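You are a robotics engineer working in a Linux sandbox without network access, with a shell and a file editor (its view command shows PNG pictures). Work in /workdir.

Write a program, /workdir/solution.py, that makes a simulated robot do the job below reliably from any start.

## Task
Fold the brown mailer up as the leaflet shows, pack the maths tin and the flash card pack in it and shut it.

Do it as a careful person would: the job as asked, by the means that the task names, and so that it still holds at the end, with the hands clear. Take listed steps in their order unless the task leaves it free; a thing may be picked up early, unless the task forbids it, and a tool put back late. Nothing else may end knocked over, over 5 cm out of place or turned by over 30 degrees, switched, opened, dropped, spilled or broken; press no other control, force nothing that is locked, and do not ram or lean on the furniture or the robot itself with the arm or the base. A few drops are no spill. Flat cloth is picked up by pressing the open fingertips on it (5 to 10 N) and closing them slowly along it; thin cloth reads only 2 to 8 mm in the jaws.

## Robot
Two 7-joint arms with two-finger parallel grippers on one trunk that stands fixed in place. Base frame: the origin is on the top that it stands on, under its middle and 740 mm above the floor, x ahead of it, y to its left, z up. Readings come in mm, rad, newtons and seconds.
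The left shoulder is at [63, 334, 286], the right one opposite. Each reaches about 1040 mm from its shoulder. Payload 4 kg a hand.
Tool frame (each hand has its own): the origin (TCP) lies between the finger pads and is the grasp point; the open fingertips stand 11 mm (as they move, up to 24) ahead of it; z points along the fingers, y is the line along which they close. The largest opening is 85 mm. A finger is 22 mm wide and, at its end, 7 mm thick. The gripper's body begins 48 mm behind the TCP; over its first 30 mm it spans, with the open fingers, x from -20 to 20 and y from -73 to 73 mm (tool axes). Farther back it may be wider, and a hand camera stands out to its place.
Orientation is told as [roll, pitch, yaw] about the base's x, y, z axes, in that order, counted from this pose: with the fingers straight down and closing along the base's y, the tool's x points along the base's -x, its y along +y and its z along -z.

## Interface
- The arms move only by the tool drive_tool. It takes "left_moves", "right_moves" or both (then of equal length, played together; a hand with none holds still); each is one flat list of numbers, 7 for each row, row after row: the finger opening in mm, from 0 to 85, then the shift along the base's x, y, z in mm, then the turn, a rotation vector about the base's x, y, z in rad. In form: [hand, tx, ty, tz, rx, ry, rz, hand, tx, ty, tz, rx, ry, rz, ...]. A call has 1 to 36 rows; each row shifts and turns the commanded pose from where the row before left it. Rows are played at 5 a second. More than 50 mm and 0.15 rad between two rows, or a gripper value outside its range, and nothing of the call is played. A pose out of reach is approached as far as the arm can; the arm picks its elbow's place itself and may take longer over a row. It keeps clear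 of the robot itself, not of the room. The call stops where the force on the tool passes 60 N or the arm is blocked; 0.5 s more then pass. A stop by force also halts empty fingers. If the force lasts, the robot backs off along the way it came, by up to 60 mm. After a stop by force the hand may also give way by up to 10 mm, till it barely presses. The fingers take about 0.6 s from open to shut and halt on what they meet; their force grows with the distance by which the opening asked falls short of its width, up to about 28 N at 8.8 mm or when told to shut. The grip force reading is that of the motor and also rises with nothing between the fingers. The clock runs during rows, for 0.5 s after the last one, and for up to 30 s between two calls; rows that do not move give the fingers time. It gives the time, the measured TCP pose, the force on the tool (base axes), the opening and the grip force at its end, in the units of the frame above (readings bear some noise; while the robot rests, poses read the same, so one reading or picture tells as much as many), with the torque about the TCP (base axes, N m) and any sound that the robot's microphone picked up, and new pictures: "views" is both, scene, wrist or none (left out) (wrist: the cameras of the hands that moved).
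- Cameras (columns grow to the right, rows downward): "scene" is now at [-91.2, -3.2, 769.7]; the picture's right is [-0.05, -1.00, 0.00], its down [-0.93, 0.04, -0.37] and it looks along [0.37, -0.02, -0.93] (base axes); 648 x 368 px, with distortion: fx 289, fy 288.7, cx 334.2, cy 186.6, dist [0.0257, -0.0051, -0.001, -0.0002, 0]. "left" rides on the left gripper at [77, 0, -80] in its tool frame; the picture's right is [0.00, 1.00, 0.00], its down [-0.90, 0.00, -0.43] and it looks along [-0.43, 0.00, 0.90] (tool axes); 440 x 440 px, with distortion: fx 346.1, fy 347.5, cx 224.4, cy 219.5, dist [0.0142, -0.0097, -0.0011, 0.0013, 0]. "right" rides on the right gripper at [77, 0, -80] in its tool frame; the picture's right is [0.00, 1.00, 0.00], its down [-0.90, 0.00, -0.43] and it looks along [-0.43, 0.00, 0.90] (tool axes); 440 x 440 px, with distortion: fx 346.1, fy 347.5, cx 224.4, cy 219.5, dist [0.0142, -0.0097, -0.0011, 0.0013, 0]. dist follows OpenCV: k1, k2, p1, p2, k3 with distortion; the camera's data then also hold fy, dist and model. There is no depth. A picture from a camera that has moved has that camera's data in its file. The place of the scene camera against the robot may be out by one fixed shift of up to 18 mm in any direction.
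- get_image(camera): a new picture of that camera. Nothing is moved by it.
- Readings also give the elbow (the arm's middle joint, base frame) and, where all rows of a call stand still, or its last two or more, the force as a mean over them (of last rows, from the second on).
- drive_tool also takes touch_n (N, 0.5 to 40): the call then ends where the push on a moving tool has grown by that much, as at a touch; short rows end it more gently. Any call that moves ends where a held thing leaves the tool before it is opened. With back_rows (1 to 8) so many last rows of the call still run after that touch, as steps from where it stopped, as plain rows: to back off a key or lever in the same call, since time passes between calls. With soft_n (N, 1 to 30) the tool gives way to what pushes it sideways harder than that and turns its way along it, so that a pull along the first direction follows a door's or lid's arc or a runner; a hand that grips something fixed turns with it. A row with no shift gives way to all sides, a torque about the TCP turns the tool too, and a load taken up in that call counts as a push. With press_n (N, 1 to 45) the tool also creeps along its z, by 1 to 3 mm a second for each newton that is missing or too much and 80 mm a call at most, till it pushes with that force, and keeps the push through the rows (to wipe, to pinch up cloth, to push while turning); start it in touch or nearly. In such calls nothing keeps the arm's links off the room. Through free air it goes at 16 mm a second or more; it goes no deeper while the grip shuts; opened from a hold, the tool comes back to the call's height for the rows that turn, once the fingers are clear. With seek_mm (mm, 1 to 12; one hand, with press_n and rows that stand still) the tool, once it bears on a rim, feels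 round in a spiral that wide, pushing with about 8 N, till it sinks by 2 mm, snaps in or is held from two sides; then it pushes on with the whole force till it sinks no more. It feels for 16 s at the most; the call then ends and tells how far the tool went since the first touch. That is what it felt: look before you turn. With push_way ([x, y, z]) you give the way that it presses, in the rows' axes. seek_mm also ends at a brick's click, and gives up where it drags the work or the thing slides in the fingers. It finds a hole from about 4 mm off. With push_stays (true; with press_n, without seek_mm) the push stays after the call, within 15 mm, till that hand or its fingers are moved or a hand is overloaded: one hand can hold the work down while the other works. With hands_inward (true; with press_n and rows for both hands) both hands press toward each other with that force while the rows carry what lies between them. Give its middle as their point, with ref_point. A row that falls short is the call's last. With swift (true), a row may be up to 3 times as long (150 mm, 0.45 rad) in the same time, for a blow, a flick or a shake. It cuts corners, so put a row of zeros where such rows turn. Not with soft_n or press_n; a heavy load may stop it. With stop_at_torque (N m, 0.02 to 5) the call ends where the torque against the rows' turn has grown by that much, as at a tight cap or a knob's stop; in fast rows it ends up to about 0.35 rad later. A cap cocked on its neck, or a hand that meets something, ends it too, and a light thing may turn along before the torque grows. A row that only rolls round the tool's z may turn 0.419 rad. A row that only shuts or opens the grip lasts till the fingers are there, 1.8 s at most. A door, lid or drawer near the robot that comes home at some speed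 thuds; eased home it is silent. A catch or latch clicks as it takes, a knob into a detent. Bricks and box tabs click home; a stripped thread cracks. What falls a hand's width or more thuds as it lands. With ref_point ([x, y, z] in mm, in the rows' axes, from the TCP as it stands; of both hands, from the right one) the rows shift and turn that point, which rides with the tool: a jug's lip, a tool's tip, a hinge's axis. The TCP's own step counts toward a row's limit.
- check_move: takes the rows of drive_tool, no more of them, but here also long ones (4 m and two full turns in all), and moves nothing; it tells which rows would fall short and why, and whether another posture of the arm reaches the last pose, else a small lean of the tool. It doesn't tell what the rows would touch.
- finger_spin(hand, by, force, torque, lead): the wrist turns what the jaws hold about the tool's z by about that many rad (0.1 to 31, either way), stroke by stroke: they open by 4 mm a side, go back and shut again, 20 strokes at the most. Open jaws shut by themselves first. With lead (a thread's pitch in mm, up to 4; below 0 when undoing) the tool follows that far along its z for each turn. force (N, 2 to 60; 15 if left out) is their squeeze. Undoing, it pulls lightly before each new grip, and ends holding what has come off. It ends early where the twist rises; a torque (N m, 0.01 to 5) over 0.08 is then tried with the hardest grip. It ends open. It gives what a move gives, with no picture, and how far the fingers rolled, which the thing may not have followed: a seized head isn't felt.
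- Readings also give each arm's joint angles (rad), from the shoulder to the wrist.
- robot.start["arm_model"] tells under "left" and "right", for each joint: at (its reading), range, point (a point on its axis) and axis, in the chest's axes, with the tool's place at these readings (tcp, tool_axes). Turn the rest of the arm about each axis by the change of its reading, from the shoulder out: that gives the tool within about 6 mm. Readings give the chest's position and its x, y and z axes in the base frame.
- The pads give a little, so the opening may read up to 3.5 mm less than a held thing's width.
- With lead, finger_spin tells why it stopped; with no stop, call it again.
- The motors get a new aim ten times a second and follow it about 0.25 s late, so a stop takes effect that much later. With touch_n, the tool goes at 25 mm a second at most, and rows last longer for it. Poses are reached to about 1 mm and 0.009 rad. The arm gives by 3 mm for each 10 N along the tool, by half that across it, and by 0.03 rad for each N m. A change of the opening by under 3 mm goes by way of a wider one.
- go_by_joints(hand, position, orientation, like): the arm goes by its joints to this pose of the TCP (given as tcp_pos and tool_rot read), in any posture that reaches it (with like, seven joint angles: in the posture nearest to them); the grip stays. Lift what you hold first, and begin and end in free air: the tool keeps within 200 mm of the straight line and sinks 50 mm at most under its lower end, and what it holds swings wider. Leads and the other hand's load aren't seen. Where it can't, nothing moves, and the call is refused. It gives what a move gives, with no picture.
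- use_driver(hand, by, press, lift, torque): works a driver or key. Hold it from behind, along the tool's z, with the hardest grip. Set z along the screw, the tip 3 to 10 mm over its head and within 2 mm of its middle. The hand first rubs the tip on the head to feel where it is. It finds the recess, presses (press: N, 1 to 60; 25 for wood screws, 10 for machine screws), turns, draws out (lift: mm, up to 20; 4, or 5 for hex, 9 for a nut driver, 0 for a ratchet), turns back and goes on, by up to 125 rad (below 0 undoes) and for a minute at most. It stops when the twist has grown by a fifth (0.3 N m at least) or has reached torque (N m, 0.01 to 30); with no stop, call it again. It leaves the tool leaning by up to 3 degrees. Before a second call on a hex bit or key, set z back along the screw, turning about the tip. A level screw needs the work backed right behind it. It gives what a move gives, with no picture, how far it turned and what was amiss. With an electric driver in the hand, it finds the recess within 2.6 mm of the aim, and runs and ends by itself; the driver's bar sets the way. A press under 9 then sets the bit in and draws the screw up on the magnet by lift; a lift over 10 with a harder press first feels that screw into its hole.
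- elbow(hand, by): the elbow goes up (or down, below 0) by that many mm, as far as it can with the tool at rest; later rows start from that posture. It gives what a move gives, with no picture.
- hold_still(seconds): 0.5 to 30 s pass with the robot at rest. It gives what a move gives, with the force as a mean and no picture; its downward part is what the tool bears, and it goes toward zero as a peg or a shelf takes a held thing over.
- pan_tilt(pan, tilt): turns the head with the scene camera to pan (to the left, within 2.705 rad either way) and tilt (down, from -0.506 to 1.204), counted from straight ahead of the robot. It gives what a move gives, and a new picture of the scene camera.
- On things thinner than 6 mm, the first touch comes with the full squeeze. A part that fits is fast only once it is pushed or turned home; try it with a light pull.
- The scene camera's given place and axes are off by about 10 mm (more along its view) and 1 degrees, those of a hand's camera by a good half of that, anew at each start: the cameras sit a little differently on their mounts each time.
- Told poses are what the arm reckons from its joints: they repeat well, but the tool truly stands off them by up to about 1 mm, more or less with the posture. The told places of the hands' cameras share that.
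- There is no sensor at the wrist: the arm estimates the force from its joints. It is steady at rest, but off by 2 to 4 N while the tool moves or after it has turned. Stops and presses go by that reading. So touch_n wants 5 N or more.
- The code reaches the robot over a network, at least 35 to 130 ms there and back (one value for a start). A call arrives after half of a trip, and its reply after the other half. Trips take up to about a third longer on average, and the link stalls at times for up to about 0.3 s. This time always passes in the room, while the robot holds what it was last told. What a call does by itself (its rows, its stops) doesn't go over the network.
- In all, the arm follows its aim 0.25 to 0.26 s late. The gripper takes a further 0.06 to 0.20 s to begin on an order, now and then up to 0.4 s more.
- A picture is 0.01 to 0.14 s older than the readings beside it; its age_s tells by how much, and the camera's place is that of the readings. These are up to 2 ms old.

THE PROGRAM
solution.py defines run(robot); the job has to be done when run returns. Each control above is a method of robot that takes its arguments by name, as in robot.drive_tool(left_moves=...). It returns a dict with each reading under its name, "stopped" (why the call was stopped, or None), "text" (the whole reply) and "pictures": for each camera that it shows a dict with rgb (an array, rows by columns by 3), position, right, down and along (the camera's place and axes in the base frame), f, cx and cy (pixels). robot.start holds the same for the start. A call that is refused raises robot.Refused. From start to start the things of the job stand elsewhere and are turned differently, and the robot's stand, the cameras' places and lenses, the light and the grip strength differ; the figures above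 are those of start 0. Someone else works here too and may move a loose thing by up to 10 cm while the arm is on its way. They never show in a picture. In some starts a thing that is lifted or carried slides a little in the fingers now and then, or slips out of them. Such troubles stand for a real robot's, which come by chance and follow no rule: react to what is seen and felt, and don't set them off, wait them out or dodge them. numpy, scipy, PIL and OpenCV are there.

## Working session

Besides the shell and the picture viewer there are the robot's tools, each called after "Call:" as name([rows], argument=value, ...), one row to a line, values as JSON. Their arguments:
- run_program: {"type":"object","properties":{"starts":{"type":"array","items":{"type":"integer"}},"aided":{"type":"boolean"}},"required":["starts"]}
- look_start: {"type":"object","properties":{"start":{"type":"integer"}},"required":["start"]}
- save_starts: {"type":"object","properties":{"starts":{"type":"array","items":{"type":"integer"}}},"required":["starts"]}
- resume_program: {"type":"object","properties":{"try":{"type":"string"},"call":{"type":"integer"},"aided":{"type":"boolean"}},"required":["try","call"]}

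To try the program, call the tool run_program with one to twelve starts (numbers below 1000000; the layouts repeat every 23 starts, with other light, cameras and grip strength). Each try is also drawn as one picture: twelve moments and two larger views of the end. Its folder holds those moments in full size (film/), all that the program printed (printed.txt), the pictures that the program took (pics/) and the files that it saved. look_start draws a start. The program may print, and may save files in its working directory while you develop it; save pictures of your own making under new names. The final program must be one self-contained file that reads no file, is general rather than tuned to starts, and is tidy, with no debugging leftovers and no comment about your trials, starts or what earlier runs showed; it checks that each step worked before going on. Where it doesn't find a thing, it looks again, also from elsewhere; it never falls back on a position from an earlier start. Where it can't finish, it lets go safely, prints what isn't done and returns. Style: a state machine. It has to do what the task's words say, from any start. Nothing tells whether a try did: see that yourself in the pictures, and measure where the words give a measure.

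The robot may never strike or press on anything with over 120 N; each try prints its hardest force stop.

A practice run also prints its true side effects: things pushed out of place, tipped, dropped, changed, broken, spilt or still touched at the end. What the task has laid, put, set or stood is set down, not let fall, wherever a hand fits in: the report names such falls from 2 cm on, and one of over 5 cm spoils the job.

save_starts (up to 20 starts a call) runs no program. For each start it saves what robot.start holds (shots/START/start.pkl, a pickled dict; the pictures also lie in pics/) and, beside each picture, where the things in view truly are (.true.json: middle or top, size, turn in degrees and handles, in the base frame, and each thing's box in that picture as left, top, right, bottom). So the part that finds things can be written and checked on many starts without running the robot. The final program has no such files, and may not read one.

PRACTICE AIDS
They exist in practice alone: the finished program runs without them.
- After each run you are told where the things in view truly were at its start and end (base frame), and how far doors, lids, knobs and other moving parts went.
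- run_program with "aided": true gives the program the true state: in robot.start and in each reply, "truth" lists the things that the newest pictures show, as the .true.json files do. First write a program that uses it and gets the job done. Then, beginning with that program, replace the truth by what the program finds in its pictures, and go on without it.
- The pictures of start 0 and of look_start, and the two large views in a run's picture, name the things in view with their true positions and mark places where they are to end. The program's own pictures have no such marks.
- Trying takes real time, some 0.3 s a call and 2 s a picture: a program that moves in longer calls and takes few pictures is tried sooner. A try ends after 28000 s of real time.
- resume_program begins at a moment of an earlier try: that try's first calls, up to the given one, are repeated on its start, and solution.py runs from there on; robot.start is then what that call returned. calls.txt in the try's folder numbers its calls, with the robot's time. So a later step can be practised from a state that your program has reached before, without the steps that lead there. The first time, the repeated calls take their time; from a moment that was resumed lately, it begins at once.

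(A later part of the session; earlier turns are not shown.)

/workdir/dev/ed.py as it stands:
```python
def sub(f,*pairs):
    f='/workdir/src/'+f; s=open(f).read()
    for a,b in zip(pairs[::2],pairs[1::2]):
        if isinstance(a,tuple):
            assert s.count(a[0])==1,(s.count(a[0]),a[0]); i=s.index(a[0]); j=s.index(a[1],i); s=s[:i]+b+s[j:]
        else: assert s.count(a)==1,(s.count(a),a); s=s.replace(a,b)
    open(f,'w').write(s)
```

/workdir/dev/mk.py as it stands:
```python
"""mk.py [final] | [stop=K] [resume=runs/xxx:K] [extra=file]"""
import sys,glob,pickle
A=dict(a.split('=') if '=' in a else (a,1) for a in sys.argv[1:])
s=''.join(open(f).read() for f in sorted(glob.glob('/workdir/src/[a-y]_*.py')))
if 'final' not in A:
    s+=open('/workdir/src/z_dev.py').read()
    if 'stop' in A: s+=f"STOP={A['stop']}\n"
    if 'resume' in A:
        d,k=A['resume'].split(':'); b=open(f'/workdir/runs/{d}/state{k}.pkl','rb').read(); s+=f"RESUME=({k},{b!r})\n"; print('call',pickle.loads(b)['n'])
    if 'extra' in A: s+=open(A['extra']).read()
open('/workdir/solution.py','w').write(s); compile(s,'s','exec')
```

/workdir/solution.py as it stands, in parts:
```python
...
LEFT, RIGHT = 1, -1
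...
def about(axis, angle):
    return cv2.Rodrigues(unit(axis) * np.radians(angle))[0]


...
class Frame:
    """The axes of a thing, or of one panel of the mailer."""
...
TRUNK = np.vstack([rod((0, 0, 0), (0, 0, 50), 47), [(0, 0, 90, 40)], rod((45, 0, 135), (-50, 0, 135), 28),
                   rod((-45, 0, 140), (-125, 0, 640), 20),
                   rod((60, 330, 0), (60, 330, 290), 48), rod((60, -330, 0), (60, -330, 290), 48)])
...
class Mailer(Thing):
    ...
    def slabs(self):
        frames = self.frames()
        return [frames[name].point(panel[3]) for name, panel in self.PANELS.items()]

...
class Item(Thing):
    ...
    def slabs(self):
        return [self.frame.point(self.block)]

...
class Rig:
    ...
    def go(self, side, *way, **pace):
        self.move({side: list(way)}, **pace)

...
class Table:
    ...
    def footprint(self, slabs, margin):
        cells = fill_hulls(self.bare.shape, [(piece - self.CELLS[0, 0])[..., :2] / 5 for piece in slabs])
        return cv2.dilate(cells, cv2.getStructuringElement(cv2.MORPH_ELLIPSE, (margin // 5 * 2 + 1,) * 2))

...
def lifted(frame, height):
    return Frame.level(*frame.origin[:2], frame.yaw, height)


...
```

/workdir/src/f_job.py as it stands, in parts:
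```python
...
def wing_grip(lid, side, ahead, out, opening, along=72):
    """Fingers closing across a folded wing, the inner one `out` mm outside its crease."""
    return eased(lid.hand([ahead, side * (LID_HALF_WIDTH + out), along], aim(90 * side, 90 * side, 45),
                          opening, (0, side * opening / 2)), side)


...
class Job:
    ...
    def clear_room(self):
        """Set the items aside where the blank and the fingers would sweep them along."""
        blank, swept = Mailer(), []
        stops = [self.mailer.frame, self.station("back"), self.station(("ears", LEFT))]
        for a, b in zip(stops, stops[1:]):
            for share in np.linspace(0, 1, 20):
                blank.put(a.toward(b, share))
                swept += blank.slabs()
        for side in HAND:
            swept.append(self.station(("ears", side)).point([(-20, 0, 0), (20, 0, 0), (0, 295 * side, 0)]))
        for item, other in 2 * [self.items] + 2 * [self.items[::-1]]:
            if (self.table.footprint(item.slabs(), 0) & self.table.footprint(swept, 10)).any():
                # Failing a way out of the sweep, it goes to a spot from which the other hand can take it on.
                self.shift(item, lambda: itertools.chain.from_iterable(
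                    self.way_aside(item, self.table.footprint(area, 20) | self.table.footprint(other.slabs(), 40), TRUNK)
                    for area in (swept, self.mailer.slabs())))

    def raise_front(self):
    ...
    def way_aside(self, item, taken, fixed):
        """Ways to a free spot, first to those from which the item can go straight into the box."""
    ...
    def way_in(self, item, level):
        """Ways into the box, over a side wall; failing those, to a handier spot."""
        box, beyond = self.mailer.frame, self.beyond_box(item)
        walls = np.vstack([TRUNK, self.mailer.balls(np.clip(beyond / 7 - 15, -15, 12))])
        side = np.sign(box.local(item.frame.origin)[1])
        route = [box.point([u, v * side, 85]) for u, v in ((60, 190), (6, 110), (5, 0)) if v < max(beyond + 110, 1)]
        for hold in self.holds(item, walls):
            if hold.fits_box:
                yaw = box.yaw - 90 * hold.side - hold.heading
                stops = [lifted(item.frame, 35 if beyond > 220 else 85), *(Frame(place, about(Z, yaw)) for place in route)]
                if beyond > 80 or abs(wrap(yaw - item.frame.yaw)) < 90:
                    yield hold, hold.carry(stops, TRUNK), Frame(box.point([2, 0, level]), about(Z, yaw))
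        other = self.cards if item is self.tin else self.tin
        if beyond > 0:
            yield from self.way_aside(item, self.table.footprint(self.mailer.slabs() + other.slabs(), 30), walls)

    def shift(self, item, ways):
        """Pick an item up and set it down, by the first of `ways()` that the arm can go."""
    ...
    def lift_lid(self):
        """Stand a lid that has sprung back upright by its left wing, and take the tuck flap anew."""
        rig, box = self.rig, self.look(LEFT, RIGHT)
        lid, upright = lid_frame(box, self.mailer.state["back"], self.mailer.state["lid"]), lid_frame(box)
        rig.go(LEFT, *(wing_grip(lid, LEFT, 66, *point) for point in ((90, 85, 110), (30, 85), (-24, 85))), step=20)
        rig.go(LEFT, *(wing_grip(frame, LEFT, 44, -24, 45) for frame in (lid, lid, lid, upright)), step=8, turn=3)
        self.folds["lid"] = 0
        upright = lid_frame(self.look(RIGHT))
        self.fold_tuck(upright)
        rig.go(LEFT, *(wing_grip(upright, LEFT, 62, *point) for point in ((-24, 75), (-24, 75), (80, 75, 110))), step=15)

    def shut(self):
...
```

```bash
cd /workdir; cat src/d_rig.py; cat src/z_dev.py
```

```text
# ---------------------------------------------------------------- moving

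class Setback(Exception):
    """A step did not go as it should."""


def require(condition, problem):
    if not condition:
        raise Setback(problem)


class Rig:
    """The two arms and the cameras."""

    def __init__(self, robot):
        self.robot, self.reading = robot, robot.start
        self.told = {side: self.measured(side) for side in HAND}
        self.cameras = {name: Camera() for name in ("scene", *HAND.values())}
        self.clicks = 0

    def width(self, side):
        return self.reading[HAND[side] + "_width"]

    def force(self, side):
        return np.array(self.reading[HAND[side] + "_contact_force"])

    def measured(self, side):
        axes = Rotation.from_euler("xyz", self.reading[HAND[side] + "_tool_rot"]).as_matrix() @ aim(180)
        return Pose(self.reading[HAND[side] + "_tcp_pos"], axes, np.clip(self.width(side), 0, 85))

    def arm_balls(self, side):
        pose, elbow = self.measured(side), self.reading[HAND[side] + "_elbow"]
        return np.vstack([hand_balls(pose), rod(shoulder(side), elbow, 50), rod(elbow, pose.wrist, 45)])

    def listen(self, reply):
        self.clicks += (reply.get("heard") or "").count("click")
        return reply

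    def take(self, reply):
        self.reading = self.listen(reply)

    def catch_up(self, sides=HAND):
        for side in sides:
            self.told[side] = self.measured(side).grip(self.told[side].opening)

    def view(self, camera):
        picture = self.listen(self.robot.get_image(camera=camera))["pictures"][camera]
        return View(picture, self.cameras[camera], np.vstack([TRUNK, *map(self.arm_balls, HAND)]))

    def rows(self, ways, step, turn):
        """Cut the hands' ways into rows, so that they pass their n-th poses together."""
        rows = {side: [self.told[side]] for side in ways}
        for n in range(max(map(len, ways.values()))):
            legs = {side: (rows[side][-1], way[min(n, len(way) - 1)]) for side, way in ways.items()}
            count = int(np.ceil(max(max(np.linalg.norm(b.place - a.place) / step, abs(b.opening - a.opening) / 30,
                                        np.degrees(np.linalg.norm(a.turn_to(b))) / turn, 1)
                                    for a, b in legs.values()) - 1e-6))
            for side, (a, b) in legs.items():
                rows[side] += [a.toward(b, (i + 1) / count) for i in range(count)]
        return {side: poses[1:] for side, poses in rows.items()}

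    def as_moves(self, rows):
        return {HAND[side] + "_moves": [float(number) for a, b in zip([self.told[side], *poses], poses)
                                        for number in (b.opening, *(b.place - a.place), *a.turn_to(b))]
                for side, poses in rows.items()}

    def move(self, ways, step=40, turn=8, rest=0, laden=False):
        """Move hands through poses, `step` mm or `turn` degrees a row, then stay for `rest` rows."""
        ways = {side: way + way[-1:] * rest for side, way in ways.items()}
        while all(ways.values()):
            rows = self.rows(ways, step, turn)
            batch = {side: poses[:36] for side, poses in rows.items()}
            self.take(self.robot.drive_tool(**self.as_moves(batch)))
            stopped = self.reading["stopped"] or ""
            row = re.search(r"row (\d+)", stopped)
            played = max(int(row.group(1)), 1) if row else 36
            self.told.update({side: poses[:played][-1] for side, poses in rows.items()})
            ways = {side: poses[played:] for side, poses in rows.items()}
            short = any(float(mm) >= 3 or float(rad) >= 0.15
                        for mm, rad in re.findall(r"short by ([\d.]+) mm and ([\d.]+) rad", self.reading["text"]))
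            if stopped:
                ways = {side: ways.get(side) or [self.told[side]] for side in HAND}
            if stopped or short:
                self.catch_up(ways)
            if laden or "left the tool" not in stopped:  # card that springs out of open fingers is no mishap
                require(not stopped, stopped)
            require(not short, "a pose is out of reach")

    def go(self, side, *way, **pace):
        self.move({side: list(way)}, **pace)

    def grip(self, side, opening):
        self.go(side, self.told[side].grip(opening), rest=2)

    def can_go(self, side, way):
        try:
            return "every row is in reach" in self.robot.check_move(**self.as_moves({side: way}))["text"]
        except self.robot.Refused:
            return False

    def swing(self, side, pose):
        """Go by the joints, through free air, to a pose with the elbow up and the wrist unwound."""
        posture, here = self.reading[HAND[side] + "_joint angles"], self.told[side]
        if abs(posture[2]) < 0.4 and np.allclose([here.place, *here.axes], [pose.place, *pose.axes], atol=0.01):
            return
        azimuth = bearing(pose.wrist - shoulder(side))
        like = [-side * np.radians(azimuth), 0.4, 0, 1.6, 0, 1.2, -side * np.radians(wrist_roll(pose, side))]
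        self.take(self.robot.go_by_joints(
            hand=HAND[side], position=pose.place.tolist(), like=[float(angle) for angle in like],
            orientation=Rotation.from_matrix(pose.axes @ aim(180).T).as_euler("xyz").tolist()))
        self.told[side] = pose.grip(self.told[side].opening)
        if self.reading["stopped"]:
            self.catch_up([side])
            raise Setback(self.reading["stopped"])


# ---- practice harness
import pickle, sys, os, copy, time
np.set_printoptions(precision=1,suppress=True,linewidth=200)
def log(*a):
    with open('log.txt','a') as f: print(*a,file=f)
ii=lambda v:','.join(str(round(x)) for x in v)
TN={'front':'front wall','back':'back wall','lid':'lid','tuck':'tuck flap'}
for s_,n_ in ((1,'right'),(-1,'left')):
    for k_,m_ in (('front ear',)*2,('back ear',)*2,('outer','outer wall'),('top','wall top'),('inner','inner wall'),('wing','lid wing')): TN[k_,s_]=n_+' '+m_
short=lambda k:k if isinstance(k,str) else ''.join(w[0] for w in k[0].split())+' LR'[k[1]]
class Spy:
    def __init__(s,robot): s.r=robot; s.start=robot.start; s.Refused=robot.Refused; s.n=0; s.truth={}; s.views=[]; s.last={}
    def __getattr__(s,name):
        def call(**k):
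            s.n+=1; f=sys._getframe(1)
            while f and not isinstance(f.f_locals.get('self'),Job): f=f.f_back
            where=f'{f.f_code.co_name}:{f.f_lineno}' if f else ''
            try: r=getattr(s.r,name)(**k)
            except s.Refused as e: log(s.n,'!! refused',name,where,e); raise
            for t in r.get('truth') or []:
                if t['name'] in ('maths tin','flash card pack'):
                    c=[*t['centre'],t['yaw'],t['tilt']]; o=s.last.setdefault(t['name'],c)
                    if np.abs(np.subtract(c,o)).max()>1.5: log(s.n,'MOVED',where,t['name'][:5],ii(o),'>',ii(c)); s.last[t['name']]=c
            if name=='get_image': s.truth.update({t['name']:t for t in r.get('truth') or []})
            elif name=='check_move': log(s.n,'.',where,r['text'][:200])
            else:
                hs=[h for h in ('left','right') if h+'_moves' in k or k.get('hand')==h]
                log(s.n,'.',r['clock'],name[:2],where,*[f"{h[0]} p {ii(r[h+'_tcp_pos'])} F {ii(r[h+'_contact_force'])} w {r[h+'_width']} q {ii(np.degrees(r[h+'_joint angles']))}" for h in hs],r.get('heard') or '')
                if r['stopped'] or 'out of reach' in r['text']: log(s.n,'!!',where,(r['stopped'] or [l for l in r['text'].split('\n') if 'out of reach' in l][0])[:200 if 'left the tool' not in r['text'] else 62])
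            return r
        return call
def spy_on(job):
    spy=job.rig.robot; view,look,spot=job.rig.view,job.look,job.spot
    def view2(c):
        v=view(c); v.rec=(c,dict(v.picture,rgb=cv2.imencode('.png',v.picture['rgb'])[1]),np.vstack([TRUNK,*map(job.rig.arm_balls,HAND)])); spy.views.append(v); return v
    def look2(*a,**k):
        spy.views=[]; spy.truth={}; before=copy.deepcopy((job.mailer.state,job.folds)); t0=time.process_time()
        try: return look(*a,**k)
        finally:
            S=job.mailer.state; m=spy.truth.get('brown mailer'); T={k:spy.truth.get('brown mailer '+n,{}).get('now') for k,n in TN.items()}
            pickle.dump(([v.rec for v in spy.views],{n:vars(c) for n,c in job.rig.cameras.items()},before,list(k.get('check',())),S,spy.truth),open(f'look{spy.n:03d}.pkl','wb'))
            log(spy.n,'LOOK',len(spy.views),'%.2f'%SHARE[0],ii([S['x'],S['y'],S['yaw']]),('err '+ii([S['x']-m['centre'][0],S['y']-m['centre'][1],wrap(S['yaw']-m['yaw']+90)])+(' tilt %d'%m['tilt'] if m['tilt'] else '')) if m else '',
                *[f"{short(k)}={S[k]:.0f}"+('' if T[k] is None else f'/{T[k]:.0f}') for k in TN if abs(S[k])>4 or abs(T[k] or 0)>4])
    def spot2(item,views,reach):
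        before=dict(item.state); ok=spot(item,views,reach); S=item.state; t=spy.truth.get(item.name)
        pickle.dump(([v.rec for v in views],{n:vars(c) for n,c in job.rig.cameras.items()},before,(item.name,reach),S,spy.truth),open(f'spot{spy.n:03d}{item.name[0]}.pkl','wb'))
        log(spy.n,'SPOT',item.name[:5],ok,'%.2f'%SHARE[0],ii(S.values()),'err '+ii([*(item.frame.point([0,0,9])-t['centre']),wrap(S['yaw']-t['yaw'],180)])+' tilt %d'%t['tilt'] if t else ''); return ok
    move=job.rig.move
    def move2(ways,*a,**k):
        move(ways,*a,**k)
        for s in HAND:
            e=np.degrees(np.linalg.norm(job.rig.told[s].turn_to(job.rig.measured(s))))
            if e>2.5: log(spy.n,'. rot off',HAND[s],round(e,1))
    job.rig.move=move2
    slid=job.slid
    def slid2(item,side):
        r=None
        try: r=slid(item,side); return r
        finally:
            v=spy.views[-1]; t=spy.truth.get(item.name); S=item.state
            pickle.dump(([v.rec],{n:vars(c) for n,c in job.rig.cameras.items()},dict(S),(item.name,0),S,spy.truth),open(f'spot{spy.n:03d}{item.name[0]}.pkl','wb'))
            log(spy.n,'SLID',item.name[:5],r,'%.2f'%(v.agreement(item)/(v.silhouette(item)>v.hidden).sum()),'true '+ii(item.frame.local(t['centre'])-[0,0,9])+' tilt %d'%t['tilt'] if t else '')
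    job.rig.view,job.look,job.spot,job.slid=view2,look2,spot2,slid2
SHARE=[0]; fit0=fit
def fit(*a,**k): SHARE[0]=fit0(*a,**k); return SHARE[0]
def dump(job): return dict(m=job.mailer.state,i=[i.state for i in job.items],t=job.table and vars(job.table),c={n:vars(c) for n,c in job.rig.cameras.items()},told={s:vars(p) for s,p in job.rig.told.items()},clicks=job.rig.clicks,n=job.rig.robot.n,
    o={k:v for k,v in vars(job).items() if isinstance(v,(dict,int,float,type(None))) and k!='table'})
run0=run; Job0=Job; RESUME=None; STOP=None
def run(robot):
    spy=Spy(robot); init=Job.__init__; names=list(STATES); first=0
    def init2(job,r):
        init(job,r); spy_on(job)
        if RESUME:
            d=pickle.loads(RESUME[1]); job.mailer.state.update(d['m']); vars(job).update(d['o']); job.rig.clicks=d['clicks']; spy.n=d['n']
            for i,s in zip(job.items,d['i']): i.state.update(s)
            job.table=Table.__new__(Table); vars(job.table).update(d['t'])
            for n,c in d['c'].items(): vars(job.rig.cameras[n]).update(c)
            job.rig.told={s:Pose(**p) for s,p in d['told'].items()}
    Job.__init__=init2
    for k,name in enumerate(names):
        def wrapped(job,k=k,name=name,step=STATES[name][0]):
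            if (RESUME and k<RESUME[0]) or (STOP is not None and k>STOP): return
            log('==',k,name,'from call',spy.n,'t',job.rig.reading['clock'])
            if not os.path.exists(f'state{k}.pkl'): pickle.dump(dump(job),open(f'state{k}.pkl','wb'))
            step(job)
        STATES[name]=(wrapped,STATES[name][1])
    run0(spy)
```

```bash
cd /workdir; awk 'length>120{print FILENAME":"FNR": "length}' src/[a-f]*.py; cat dev/ed.py; python3 -m pyflakes --version 2>&1 | head -1; python3 -m pycodestyle --version 2>&1 | head -1
```

```text
src/f_job.py:311: 121
src/f_job.py:598: 123
src/f_job.py:735: 121
def sub(f,*pairs):
    f='/workdir/src/'+f; s=open(f).read()
    for a,b in zip(pairs[::2],pairs[1::2]):
        if isinstance(a,tuple):
            assert s.count(a[0])==1,(s.count(a[0]),a[0]); i=s.index(a[0]); j=s.index(a[1],i); s=s[:i]+b+s[j:]
        else: assert s.count(a)==1,(s.count(a),a); s=s.replace(a,b)
    open(f,'w').write(s)
python3.13: No module named pyflakes
python3.13: No module named pycodestyle
```

```bash
cd /workdir; cat src/a_geometry.py src/b_models.py
```

```text
"""Fold a die-cut mailer, pack a maths tin and a flash card pack in it, and shut it.

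Lengths are in mm and angles in degrees. The mailer's own axes are u (towards its
front wall), v (to the left of that) and z (up). A side is +1 (left) or -1 (right).
"""
import itertools
import re

import cv2
import numpy as np
from scipy.spatial.transform import Rotation

LEFT, RIGHT = 1, -1
HAND = {LEFT: "left", RIGHT: "right"}
X, Y, Z = np.eye(3)


# ---------------------------------------------------------------- geometry

def unit(vector):
    vector = np.asarray(vector, float)
    return vector / np.maximum(np.linalg.norm(vector, axis=-1, keepdims=True), 1e-9)


def cos(angle):
    return np.cos(np.radians(angle))


def sin(angle):
    return np.sin(np.radians(angle))


def wrap(angle, period=360):
    return (angle + period / 2) % period - period / 2


def bearing(vector):
    return np.degrees(np.arctan2(vector[1], vector[0]))


def about(axis, angle):
    return cv2.Rodrigues(unit(axis) * np.radians(angle))[0]


def aim(heading, toward=0, lean=0):
    """Tool axes: fingers down, camera on the heading's side, wrist leaning toward a bearing."""
    c, s = cos(heading), sin(heading)
    upright = np.array([[c, s, 0], [s, -c, 0], [0, 0, -1]])
    return about([-sin(toward), cos(toward), 0], lean) @ upright


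def finger_reach(opening):
    """How far the fingertips stand ahead of the TCP."""
    return 23.8 + 57.15 * (np.sqrt(1 - (opening / 114.3 - 0.11) ** 2) - 0.994)


class Pose:
    """A hand's TCP, tool axes and finger opening."""

    def __init__(self, place, axes, opening):
        self.place, self.axes, self.opening = np.array(place, float), axes, float(opening)

    @property
    def tip(self):
        return self.place + self.axes[:, 2] * finger_reach(self.opening)

    @property
    def wrist(self):
        return self.place - self.axes[:, 2] * 309.5

    def moved(self, shift):
        return Pose(self.place + shift, self.axes, self.opening)

    def raised(self, height):
        return self.moved(Z * height)

    def grip(self, opening):
        return Pose(self.place, self.axes, opening)

    def swung(self, point, axis, angle):
        turn = about(axis, angle)
        return Pose(point + turn @ (self.place - point), turn @ self.axes, self.opening)

    def turn_to(self, other):
        return Rotation.from_matrix(other.axes @ self.axes.T).as_rotvec()

    def toward(self, other, share):
        return Pose(self.place + (other.place - self.place) * share,
                    cv2.Rodrigues(self.turn_to(other) * share)[0] @ self.axes,
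                    self.opening + (other.opening - self.opening) * share)


class Frame:
    """The axes of a thing, or of one panel of the mailer."""

    def __init__(self, origin, axes):
        self.origin, self.axes = np.array(origin, float), axes

    @classmethod
    def level(cls, x, y, yaw, z=0):
        return cls([x, y, z], about(Z, yaw))

    @property
    def yaw(self):
        return bearing(self.axes[:, 0])

    def point(self, local):
        return self.origin + np.asarray(local, float) @ self.axes.T

    def local(self, point):
        return (np.asarray(point, float) - self.origin) @ self.axes

    def hand(self, local, axes, opening, finger=(0, 0)):
        """The pose with the fingertips, or the spot `finger` (tool x, y) of them, at a point."""
        axes = self.axes @ axes
        return Pose(self.point(local) - axes @ [*finger, finger_reach(opening)], axes, opening)

    def toward(self, other, share, turn=None):
        """The level frame part of the way to another."""
        x, y, z = self.origin + (other.origin - self.origin) * share
        return Frame.level(x, y, self.yaw + (wrap(other.yaw - self.yaw) if turn is None else turn) * share, z)

    def take_along(self, pose, other):
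        """Where a pose ends up that rides with this frame to the other one."""
        return Pose(other.point(self.local(pose.place)), other.axes @ self.axes.T @ pose.axes, pose.opening)


# ---------------------------------------------------------------- the robot's shape

WRIST_RANGE = (256, 700)


def shoulder(side):
    return np.array([63, 334 * side, 286.0])


def rod(start, end, radius):
    """A chain of balls, as rows of x, y, z, radius."""
    count = int(np.linalg.norm(np.subtract(end, start)) / (0.8 * radius)) + 2
    return np.linspace([*start, radius], [*end, radius], count)


TRUNK = np.vstack([rod((0, 0, 0), (0, 0, 50), 47), [(0, 0, 90, 40)], rod((45, 0, 135), (-50, 0, 135), 28),
                   rod((-45, 0, 140), (-125, 0, 640), 20),
                   rod((60, 330, 0), (60, 330, 290), 48), rod((60, -330, 0), (60, -330, 290), 48)])


def hand_balls(pose):
    half = pose.opening / 2
    balls = [(0, 0, z, 42) for z in range(-100, -350, -35)]
    balls += [(0, 0, -62, 21), (-35, 0, -100, 22), (72, 0, -85, 28), (52, 0, -172, 22)]
    for s in (-1, 1):
        balls += [(0, s * (half + 6), 0, 10), (0, s * (half + 6), -15, 11), (0, s * (22 + 0.7 * half), -35, 16),
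                  (0, s * 52, -62, 21), (0, s * 25, -62, 21), (52, s * 28, -172, 22)]
    balls = np.array(balls, float)
    balls[:, :3] = balls[:, :3] @ pose.axes.T + pose.place
    return balls


def gap(balls, others):
    distance = np.linalg.norm(balls[:, None, :3] - others[:, :3], axis=2)
    return (distance - balls[:, 3:] - others[:, 3]).min()


def eased(pose, side):
    """The pose leaned about its fingertips till the wrist is at a good distance from the shoulder."""
    for _ in range(45):
        arm = pose.wrist - shoulder(side)
        lack = np.clip(np.linalg.norm(arm), *WRIST_RANGE) - np.linalg.norm(arm)
        if not lack:
            break
        pose = pose.swung(pose.tip, np.cross(arm, pose.axes[:, 2]), np.sign(lack))
    return pose


def wrist_roll(pose, side):
    """How far the hand's camera is turned from pointing away from the shoulder."""
    return wrap(bearing(pose.axes[:, 0]) - bearing(pose.wrist - shoulder(side)))


# ---------------------------------------------------------------- the things

HALF_DEPTH, HALF_WIDTH, WALL, CARD = 66.5, 108.2, 62.5, 3.0
LID_DEPTH, LID_HALF_WIDTH = 129.0, 96.7


def die_cut():
    """The flat blank: name -> (parent, way it leaves the parent, place of the crease, outline)."""
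    def mirrored(half):
        return half + [(u, -v) for u, v in half[::-1]]

    def strip(*half):
        return list(half) + [(-u, v) for u, v in half[::-1]]

    panels = {
        "base": (None, X, 0, mirrored([(66.5, 108.2), (-66.5, 108.2)])),
        "front": ("base", X, 66.5, mirrored([(129.3, 105), (66.5, 105)])),
        "back": ("base", -X, 66.5, mirrored([(-66.5, 105), (-129, 105)])),
        "lid": ("back", -X, 129, mirrored([(-129, 96.7), (-258, 96.7)])),
        "tuck": ("lid", -X, 258, mirrored([(-258, 92), (-301, 92), (-310, 88), (-314, 79)])),
    }
    ear = [(68, 105), (126, 105), (124, 143), (110, 167), (68, 167)]
    wing = [(-131, 96.7), (-141, 120), (-160, 139), (-186, 149), (-232, 149), (-251, 96.7)]
    for s in (LEFT, RIGHT):
        for name, parent, crease, outline in (
                ("front ear", "front", 105, ear),
                ("back ear", "back", 105, [(-u, v) for u, v in ear]),
                ("outer", "base", 108.2, strip((66.5, 108.2), (66.5, 171.2))),
                ("top", ("outer", s), 171.2, strip((63, 171.2), (63, 178))),
                ("inner", ("top", s), 178, strip((61, 178), (61, 238))),
                ("wing", "lid", 96.7, wing)):
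            panels[name, s] = (parent, s * Y, crease, [(u, s * v) for u, v in outline])
    return panels


def slab(outline, thickness):
    """The lower and the upper face of a flat piece, both counter-clockwise."""
    outline = np.array(outline, np.float32)
    if cv2.contourArea(outline, oriented=True) < 0:
        outline = outline[::-1]
    return np.array([[(u, v, z) for u, v in outline] for z in (0, thickness)], float)


class Thing:
    """Something made of convex slabs, placed by the numbers in `state`."""

    def __init__(self, folds=()):
        self.state = dict.fromkeys(["x", "y", "z", "yaw", "pitch", *folds], 0.0)

    @property
    def frame(self):
        state = self.state
        return Frame([state[key] for key in "xyz"], about(Z, state["yaw"]) @ about(Y, state["pitch"]))

    def put(self, frame):
        """Lay the thing level at a frame."""
        self.state.update(zip("xyz", frame.origin), yaw=frame.yaw, pitch=0.0)


class Mailer(Thing):
    PANELS = {name: (parent, np.cross(way, Z), way * crease + Z * CARD / 2, slab(outline, CARD))
              for name, (parent, way, crease, outline) in die_cut().items()}

    def __init__(self):
        super().__init__(self.PANELS)

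    def frames(self):
        frames = {None: self.frame}
        for name, (parent, axis, crease, _) in self.PANELS.items():
            fold = about(axis, self.state[name])
            frames[name] = Frame(frames[parent].point(crease - fold @ crease), frames[parent].axes @ fold)
        return frames

    def slabs(self):
        frames = self.frames()
        return [frames[name].point(panel[3]) for name, panel in self.PANELS.items()]

    def balls(self, radius):
        """Balls along the edges of the panels."""
        balls = np.vstack([rod(a, b, 15) for face, _ in self.slabs() for a, b in zip(face, np.roll(face, 1, axis=0))])
        balls[:, 3] = radius
        return balls

    @staticmethod
    def colour(red, green, blue):
        """Which pixels are card, and a measure of it that mixes evenly across an edge."""
        return (2 * np.log(red / green) + np.log(red / blue) > 0.56) & (red - blue > 7), 2 * red - green - blue


class Item(Thing):
    """A block to be packed; its u axis is its long one."""

    def __init__(self, name, size, colour, packing_lean):
        super().__init__()
        self.name, self.size, self.colour, self.packing_lean = name, np.array(size, float), colour, packing_lean
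        self.block = slab(self.size[:2] / 2 * [(1, 1), (-1, 1), (-1, -1), (1, -1)], size[2])

    def slabs(self):
        return [self.frame.point(self.block)]

    def balls(self, frame):
        return rod(*frame.point(np.outer([-1, 1], X) * (self.size[0] / 2 - 22) - 8 * Z), 28)


def solid(mask):
    """A colour's patches with their print and glare filled in, sharp and smoothed."""
    patches = cv2.findContours(mask.astype(np.uint8), cv2.RETR_EXTERNAL, cv2.CHAIN_APPROX_SIMPLE)[0]
    filled = np.zeros(mask.shape, np.float32)
    for patch in patches:
        if cv2.contourArea(patch) > 20:
            cv2.fillConvexPoly(filled, cv2.convexHull(patch), 1)
    return filled, 100 * cv2.blur(filled, (3, 3))


def tin_colour(red, green, blue):
    return solid((blue > np.minimum(1.45 * red + 4, red + 35)) & (blue > 1.1 * green))


def pack_colour(red, green, blue):
    return solid(green > 1.15 * np.maximum(red, blue) + 3)
```

```bash
cd /workdir/dev; python3 - <<'E'
from ed import sub
sub('f_job.py',
'''                self.shift(item, lambda: itertools.chain.from_iterable(
                    self.way_aside(item, self.table.footprint(area, 20) | self.table.footprint(other.slabs(), 40), TRUNK)
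                    for area in (swept, self.mailer.slabs())))
''','''                taken = self.table.footprint(other.slabs(), 40)
                self.shift(item, lambda: itertools.chain.from_iterable(
                    self.way_aside(item, self.table.footprint(area, 20) | taken, TRUNK)
                    for area in (swept, self.mailer.slabs())))
''',
'''                stops = [lifted(item.frame, 35 if beyond > 220 else 85), *(Frame(place, about(Z, yaw)) for place in route)]
''','''                stops = [lifted(item.frame, 35 if beyond > 220 else 85)]
                stops += [Frame(place, about(Z, yaw)) for place in route]
''',
'''        rig.go(LEFT, *(wing_grip(upright, LEFT, 62, *point) for point in ((-24, 75), (-24, 75), (80, 75, 110))), step=15)
''','''        leaving = (-24, 75), (-24, 75), (80, 75, 110)
        rig.go(LEFT, *(wing_grip(upright, LEFT, 62, *point) for point in leaving), step=15)
''')
E
python3 mk.py final; cp ../solution.py final_v1.py; wc ../solution.py
```

```text
 1511  8577 73201 ../solution.py
```

Call:
run_program(starts=[47,63])

```text
start 47: the program ran to its end; ended at 659 s after 344 calls; force stops 0; side effects: none; picture: runs/086_start47/film.png
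truly, at the start (base frame, mm): brown mailer middle [222.0, -74.0, 2.0], turned 107.0 degrees; maths tin middle [261.0, -404.0, 9.0], turned -168.0 degrees; brown mailer inside top [218.0, -75.0, 3.0], turned 107.0 degrees; flash card pack middle [247.0, 367.0, 9.0], turned 128.0 degrees; brown mailer left front ear middle [353.0, -175.0, 2.0], turned to -0.0 degrees (shut 90.0, open 0.0); brown mailer left inner wall middle [282.0, -274.0, 2.0], turned to 0.0 degrees (shut 90.0, open 0.0); brown mailer left wall top middle [272.0, -241.0, 2.0], turned to 0.0 degrees (shut 90.0, open 0.0); brown mailer left outer wall middle [262.0, -208.0, 2.0], turned to 0.0 degrees (shut 90.0, open 0.0); brown mailer right front ear middle [275.0, 83.0, 2.0], turned to -0.0 degrees (shut 90.0, open 0.0); brown mailer front wall middle [315.0, -46.0, 2.0], turned to 0.0 degrees (shut 90.0, open 0.0); brown mailer left back ear middle [168.0, -231.0, 2.0], turned to 0.0 degrees (shut 90.0, open 0.0); brown mailer right outer wall middle [181.0, 60.0, 2.0], turned to 0.0 degrees (shut 90.0, open 0.0); brown mailer right wall top middle [171.0, 93.0, 2.0], turned to 0.0 degrees (shut 90.0, open 0.0); brown mailer right inner wall middle [161.0, 126.0, 2.0], turned to 0.0 degrees (shut 90.0, open 0.0)
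truly, at the end (base frame, mm): brown mailer middle [224.0, 6.0, 2.0], turned 53.0 degrees; brown mailer right wall top middle [286.0, 91.0, 65.0], turned to 89.7 degrees (shut 90.0, open 0.0); brown mailer right outer wall middle [288.0, 94.0, 33.0], turned to 89.6 degrees (shut 90.0, open 0.0); brown mailer right front ear middle [318.0, 67.0, 34.0], turned to 89.5 degrees (shut 90.0, open 0.0); brown mailer right inner wall middle [284.0, 88.0, 34.0], turned to 89.6 degrees (shut 90.0, open 0.0); brown mailer right lid wing middle [280.0, 79.0, 43.0], turned to 103.2 degrees (shut 90.0, open 0.0); brown mailer tuck flap middle [275.0, -32.0, 40.0], turned to 91.2 degrees (shut 90.0, open 0.0); brown mailer front wall middle [279.0, -35.0, 33.0], turned to 85.0 degrees (shut 90.0, open 0.0); brown mailer left front ear middle [193.0, -102.0, 34.0], turned to 89.5 degrees (shut 90.0, open 0.0); brown mailer left wall top middle [161.0, -78.0, 64.0], turned to 92.8 degrees (shut 90.0, open 0.0); brown mailer lid middle [223.0, 7.0, 66.0], turned to 87.6 degrees (shut 90.0, open 0.0); brown mailer left lid wing middle [170.0, -69.0, 43.0], turned to 101.4 degrees (shut 90.0, open 0.0); brown mailer left inner wall middle [163.0, -75.0, 33.0], turned to 86.5 degrees (shut 90.0, open 0.0); brown mailer left outer wall middle [159.0, -81.0, 33.0], turned to 89.6 degrees (shut 90.0, open 0.0); brown mailer back wall middle [171.0, 46.0, 33.0], turned to 90.9 degrees (shut 90.0, open 0.0)
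truly, parts that move: brown mailer left front ear turns from 90 (shut) to 0 (open) degrees: -0 at the start, -0 to 152.1 on the way, 89.5 at the end; brown mailer left inner wall turns from 90 (shut) to 0 (open) degrees: 0 at the start, 0 to 107.5 on the way, 86.5 at the end; brown mailer left wall top turns from 90 (shut) to 0 (open) degrees: 0 at the start, 0 to 98.9 on the way, 92.8 at the end; brown mailer left outer wall turns from 90 (shut) to 0 (open) degrees: 0 at the start, 0 to 90.4 on the way, 89.6 at the end; brown mailer right front ear turns from 90 (shut) to 0 (open) degrees: -0 at the start, -0 to 151.6 on the way, 89.5 at the end; brown mailer front wall turns from 90 (shut) to 0 (open) degrees: 0 at the start, 0 to 91.1 on the way, 85 at the end; brown mailer left back ear turns from 90 (shut) to 0 (open) degrees: 0 at the start, 0 to 144.3 on the way, 89.6 at the end; brown mailer right outer wall turns from 90 (shut) to 0 (open) degrees: 0 at the start, 0 to 90.4 on the way, 89.6 at the end
Could not pack the flash cards: stopped in row 11 (right hand): the held thing left the tool; the commanded pose is now the measured one
The mailer is folded, packed and shut.

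start 63: the program ran to its end; ended at 622 s after 331 calls; force stops 0; side effects: none; picture: runs/086_start63/film.png
truly, at the start (base frame, mm): brown mailer middle [199.0, 106.0, 2.0], turned 112.0 degrees; maths tin middle [172.0, -207.0, 9.0], turned -49.0 degrees; brown mailer inside top [195.0, 105.0, 3.0], turned 112.0 degrees; flash card pack middle [20.0, 466.0, 9.0], turned 25.0 degrees; brown mailer left front ear middle [338.0, 17.0, 2.0], turned to -0.0 degrees (shut 90.0, open 0.0); brown mailer left outer wall middle [250.0, -24.0, 2.0], turned to 0.0 degrees (shut 90.0, open 0.0); brown mailer left wall top middle [263.0, -56.0, 2.0], turned to 0.0 degrees (shut 90.0, open 0.0); brown mailer front wall middle [290.0, 142.0, 2.0], turned to 0.0 degrees (shut 90.0, open 0.0); brown mailer left inner wall middle [276.0, -88.0, 2.0], turned to 0.0 degrees (shut 90.0, open 0.0); brown mailer left back ear middle [159.0, -55.0, 2.0], turned to 0.0 degrees (shut 90.0, open 0.0); brown mailer back wall middle [108.0, 70.0, 2.0], turned to -0.0 degrees (shut 90.0, open 0.0); brown mailer right front ear middle [239.0, 267.0, 2.0], turned to -0.0 degrees (shut 90.0, open 0.0)
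truly, at the end (base frame, mm): brown mailer middle [229.0, 4.0, 2.0], turned 53.0 degrees; brown mailer right wall top middle [293.0, 88.0, 65.0], turned to 85.8 degrees (shut 90.0, open 0.0); brown mailer right outer wall middle [295.0, 90.0, 33.0], turned to 89.6 degrees (shut 90.0, open 0.0); brown mailer right inner wall middle [290.0, 85.0, 34.0], turned to 93.6 degrees (shut 90.0, open 0.0); brown mailer right lid wing middle [284.0, 77.0, 43.0], turned to 103.2 degrees (shut 90.0, open 0.0); brown mailer right front ear middle [324.0, 64.0, 34.0], turned to 89.5 degrees (shut 90.0, open 0.0); brown mailer front wall middle [284.0, -38.0, 33.0], turned to 84.6 degrees (shut 90.0, open 0.0); brown mailer tuck flap middle [279.0, -34.0, 40.0], turned to 89.0 degrees (shut 90.0, open 0.0); brown mailer left front ear middle [197.0, -104.0, 34.0], turned to 89.5 degrees (shut 90.0, open 0.0); brown mailer left wall top middle [166.0, -80.0, 65.0], turned to 89.4 degrees (shut 90.0, open 0.0); brown mailer lid middle [227.0, 6.0, 66.0], turned to 89.5 degrees (shut 90.0, open 0.0); brown mailer left lid wing middle [173.0, -69.0, 43.0], turned to 101.2 degrees (shut 90.0, open 0.0); brown mailer left outer wall middle [164.0, -83.0, 33.0], turned to 89.5 degrees (shut 90.0, open 0.0); brown mailer back wall middle [176.0, 44.0, 33.0], turned to 89.0 degrees (shut 90.0, open 0.0)
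truly, parts that move: brown mailer left front ear turns from 90 (shut) to 0 (open) degrees: -0 at the start, -0 to 152 on the way, 89.5 at the end; brown mailer left outer wall turns from 90 (shut) to 0 (open) degrees: 0 at the start, 0 to 90.4 on the way, 89.5 at the end; brown mailer left wall top turns from 90 (shut) to 0 (open) degrees: 0 at the start, 0 to 99.2 on the way, 89.4 at the end; brown mailer front wall turns from 90 (shut) to 0 (open) degrees: 0 at the start, 0 to 90.2 on the way, 84.6 at the end; brown mailer left inner wall turns from 90 (shut) to 0 (open) degrees: 0 at the start, 0 to 109.5 on the way, 89.9 at the end; brown mailer left back ear turns from 90 (shut) to 0 (open) degrees: 0 at the start, -0.3 to 143.2 on the way, 89.6 at the end; brown mailer back wall turns from 90 (shut) to 0 (open) degrees: -0 at the start, -0 to 134.4 on the way, 89 at the end; brown mailer right front ear turns from 90 (shut) to 0 (open) degrees: -0 at the start, -0 to 151.9 on the way, 89.5 at the end
The mailer is folded, packed and shut.
```

View /workdir/runs/086_start47/film.png

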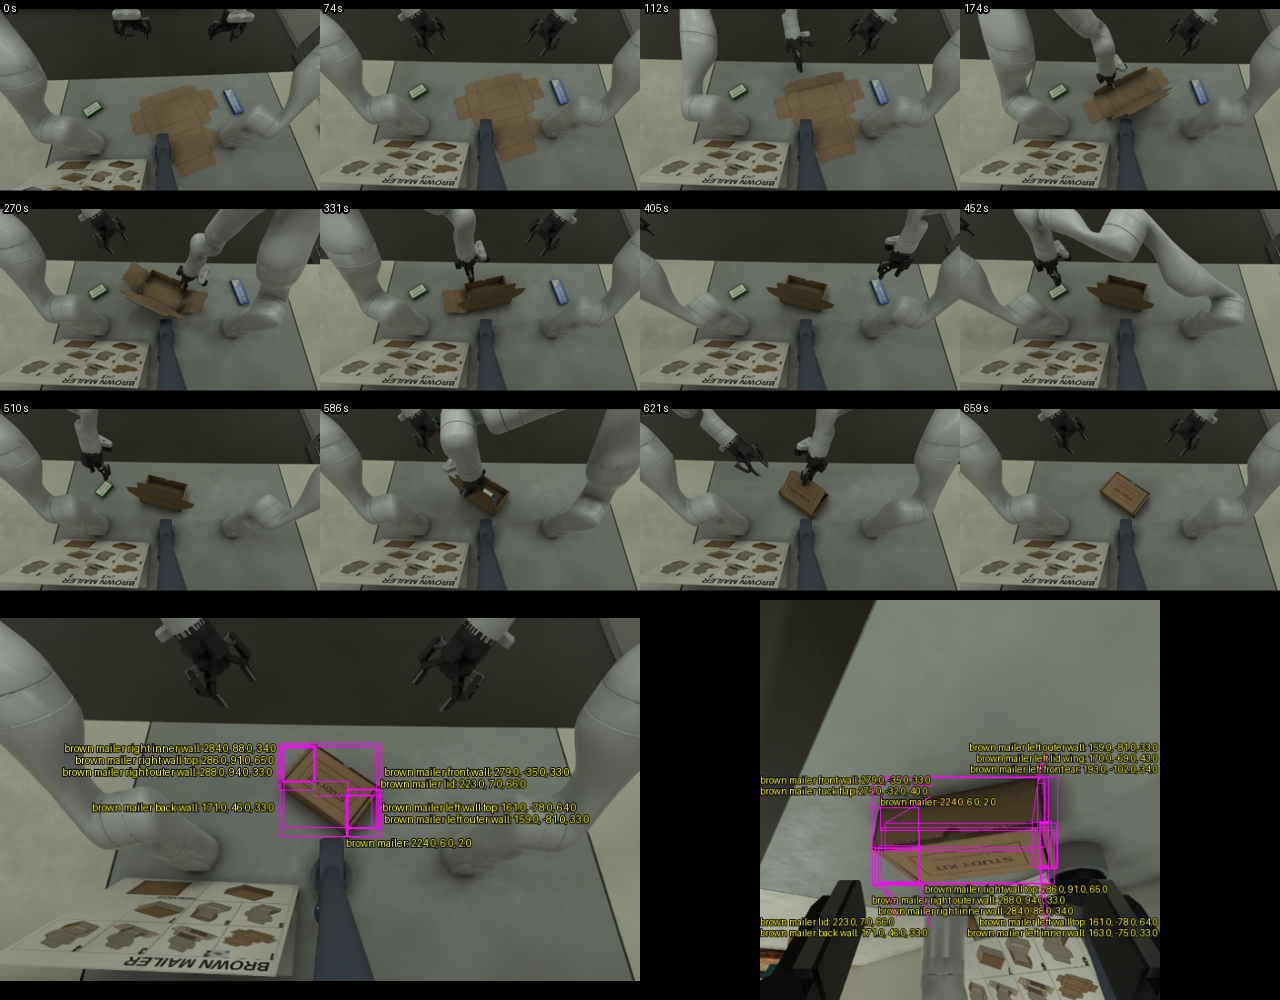

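```bash
cd /workdir/dev; python3 mk.py
```

```text
(no output)
```

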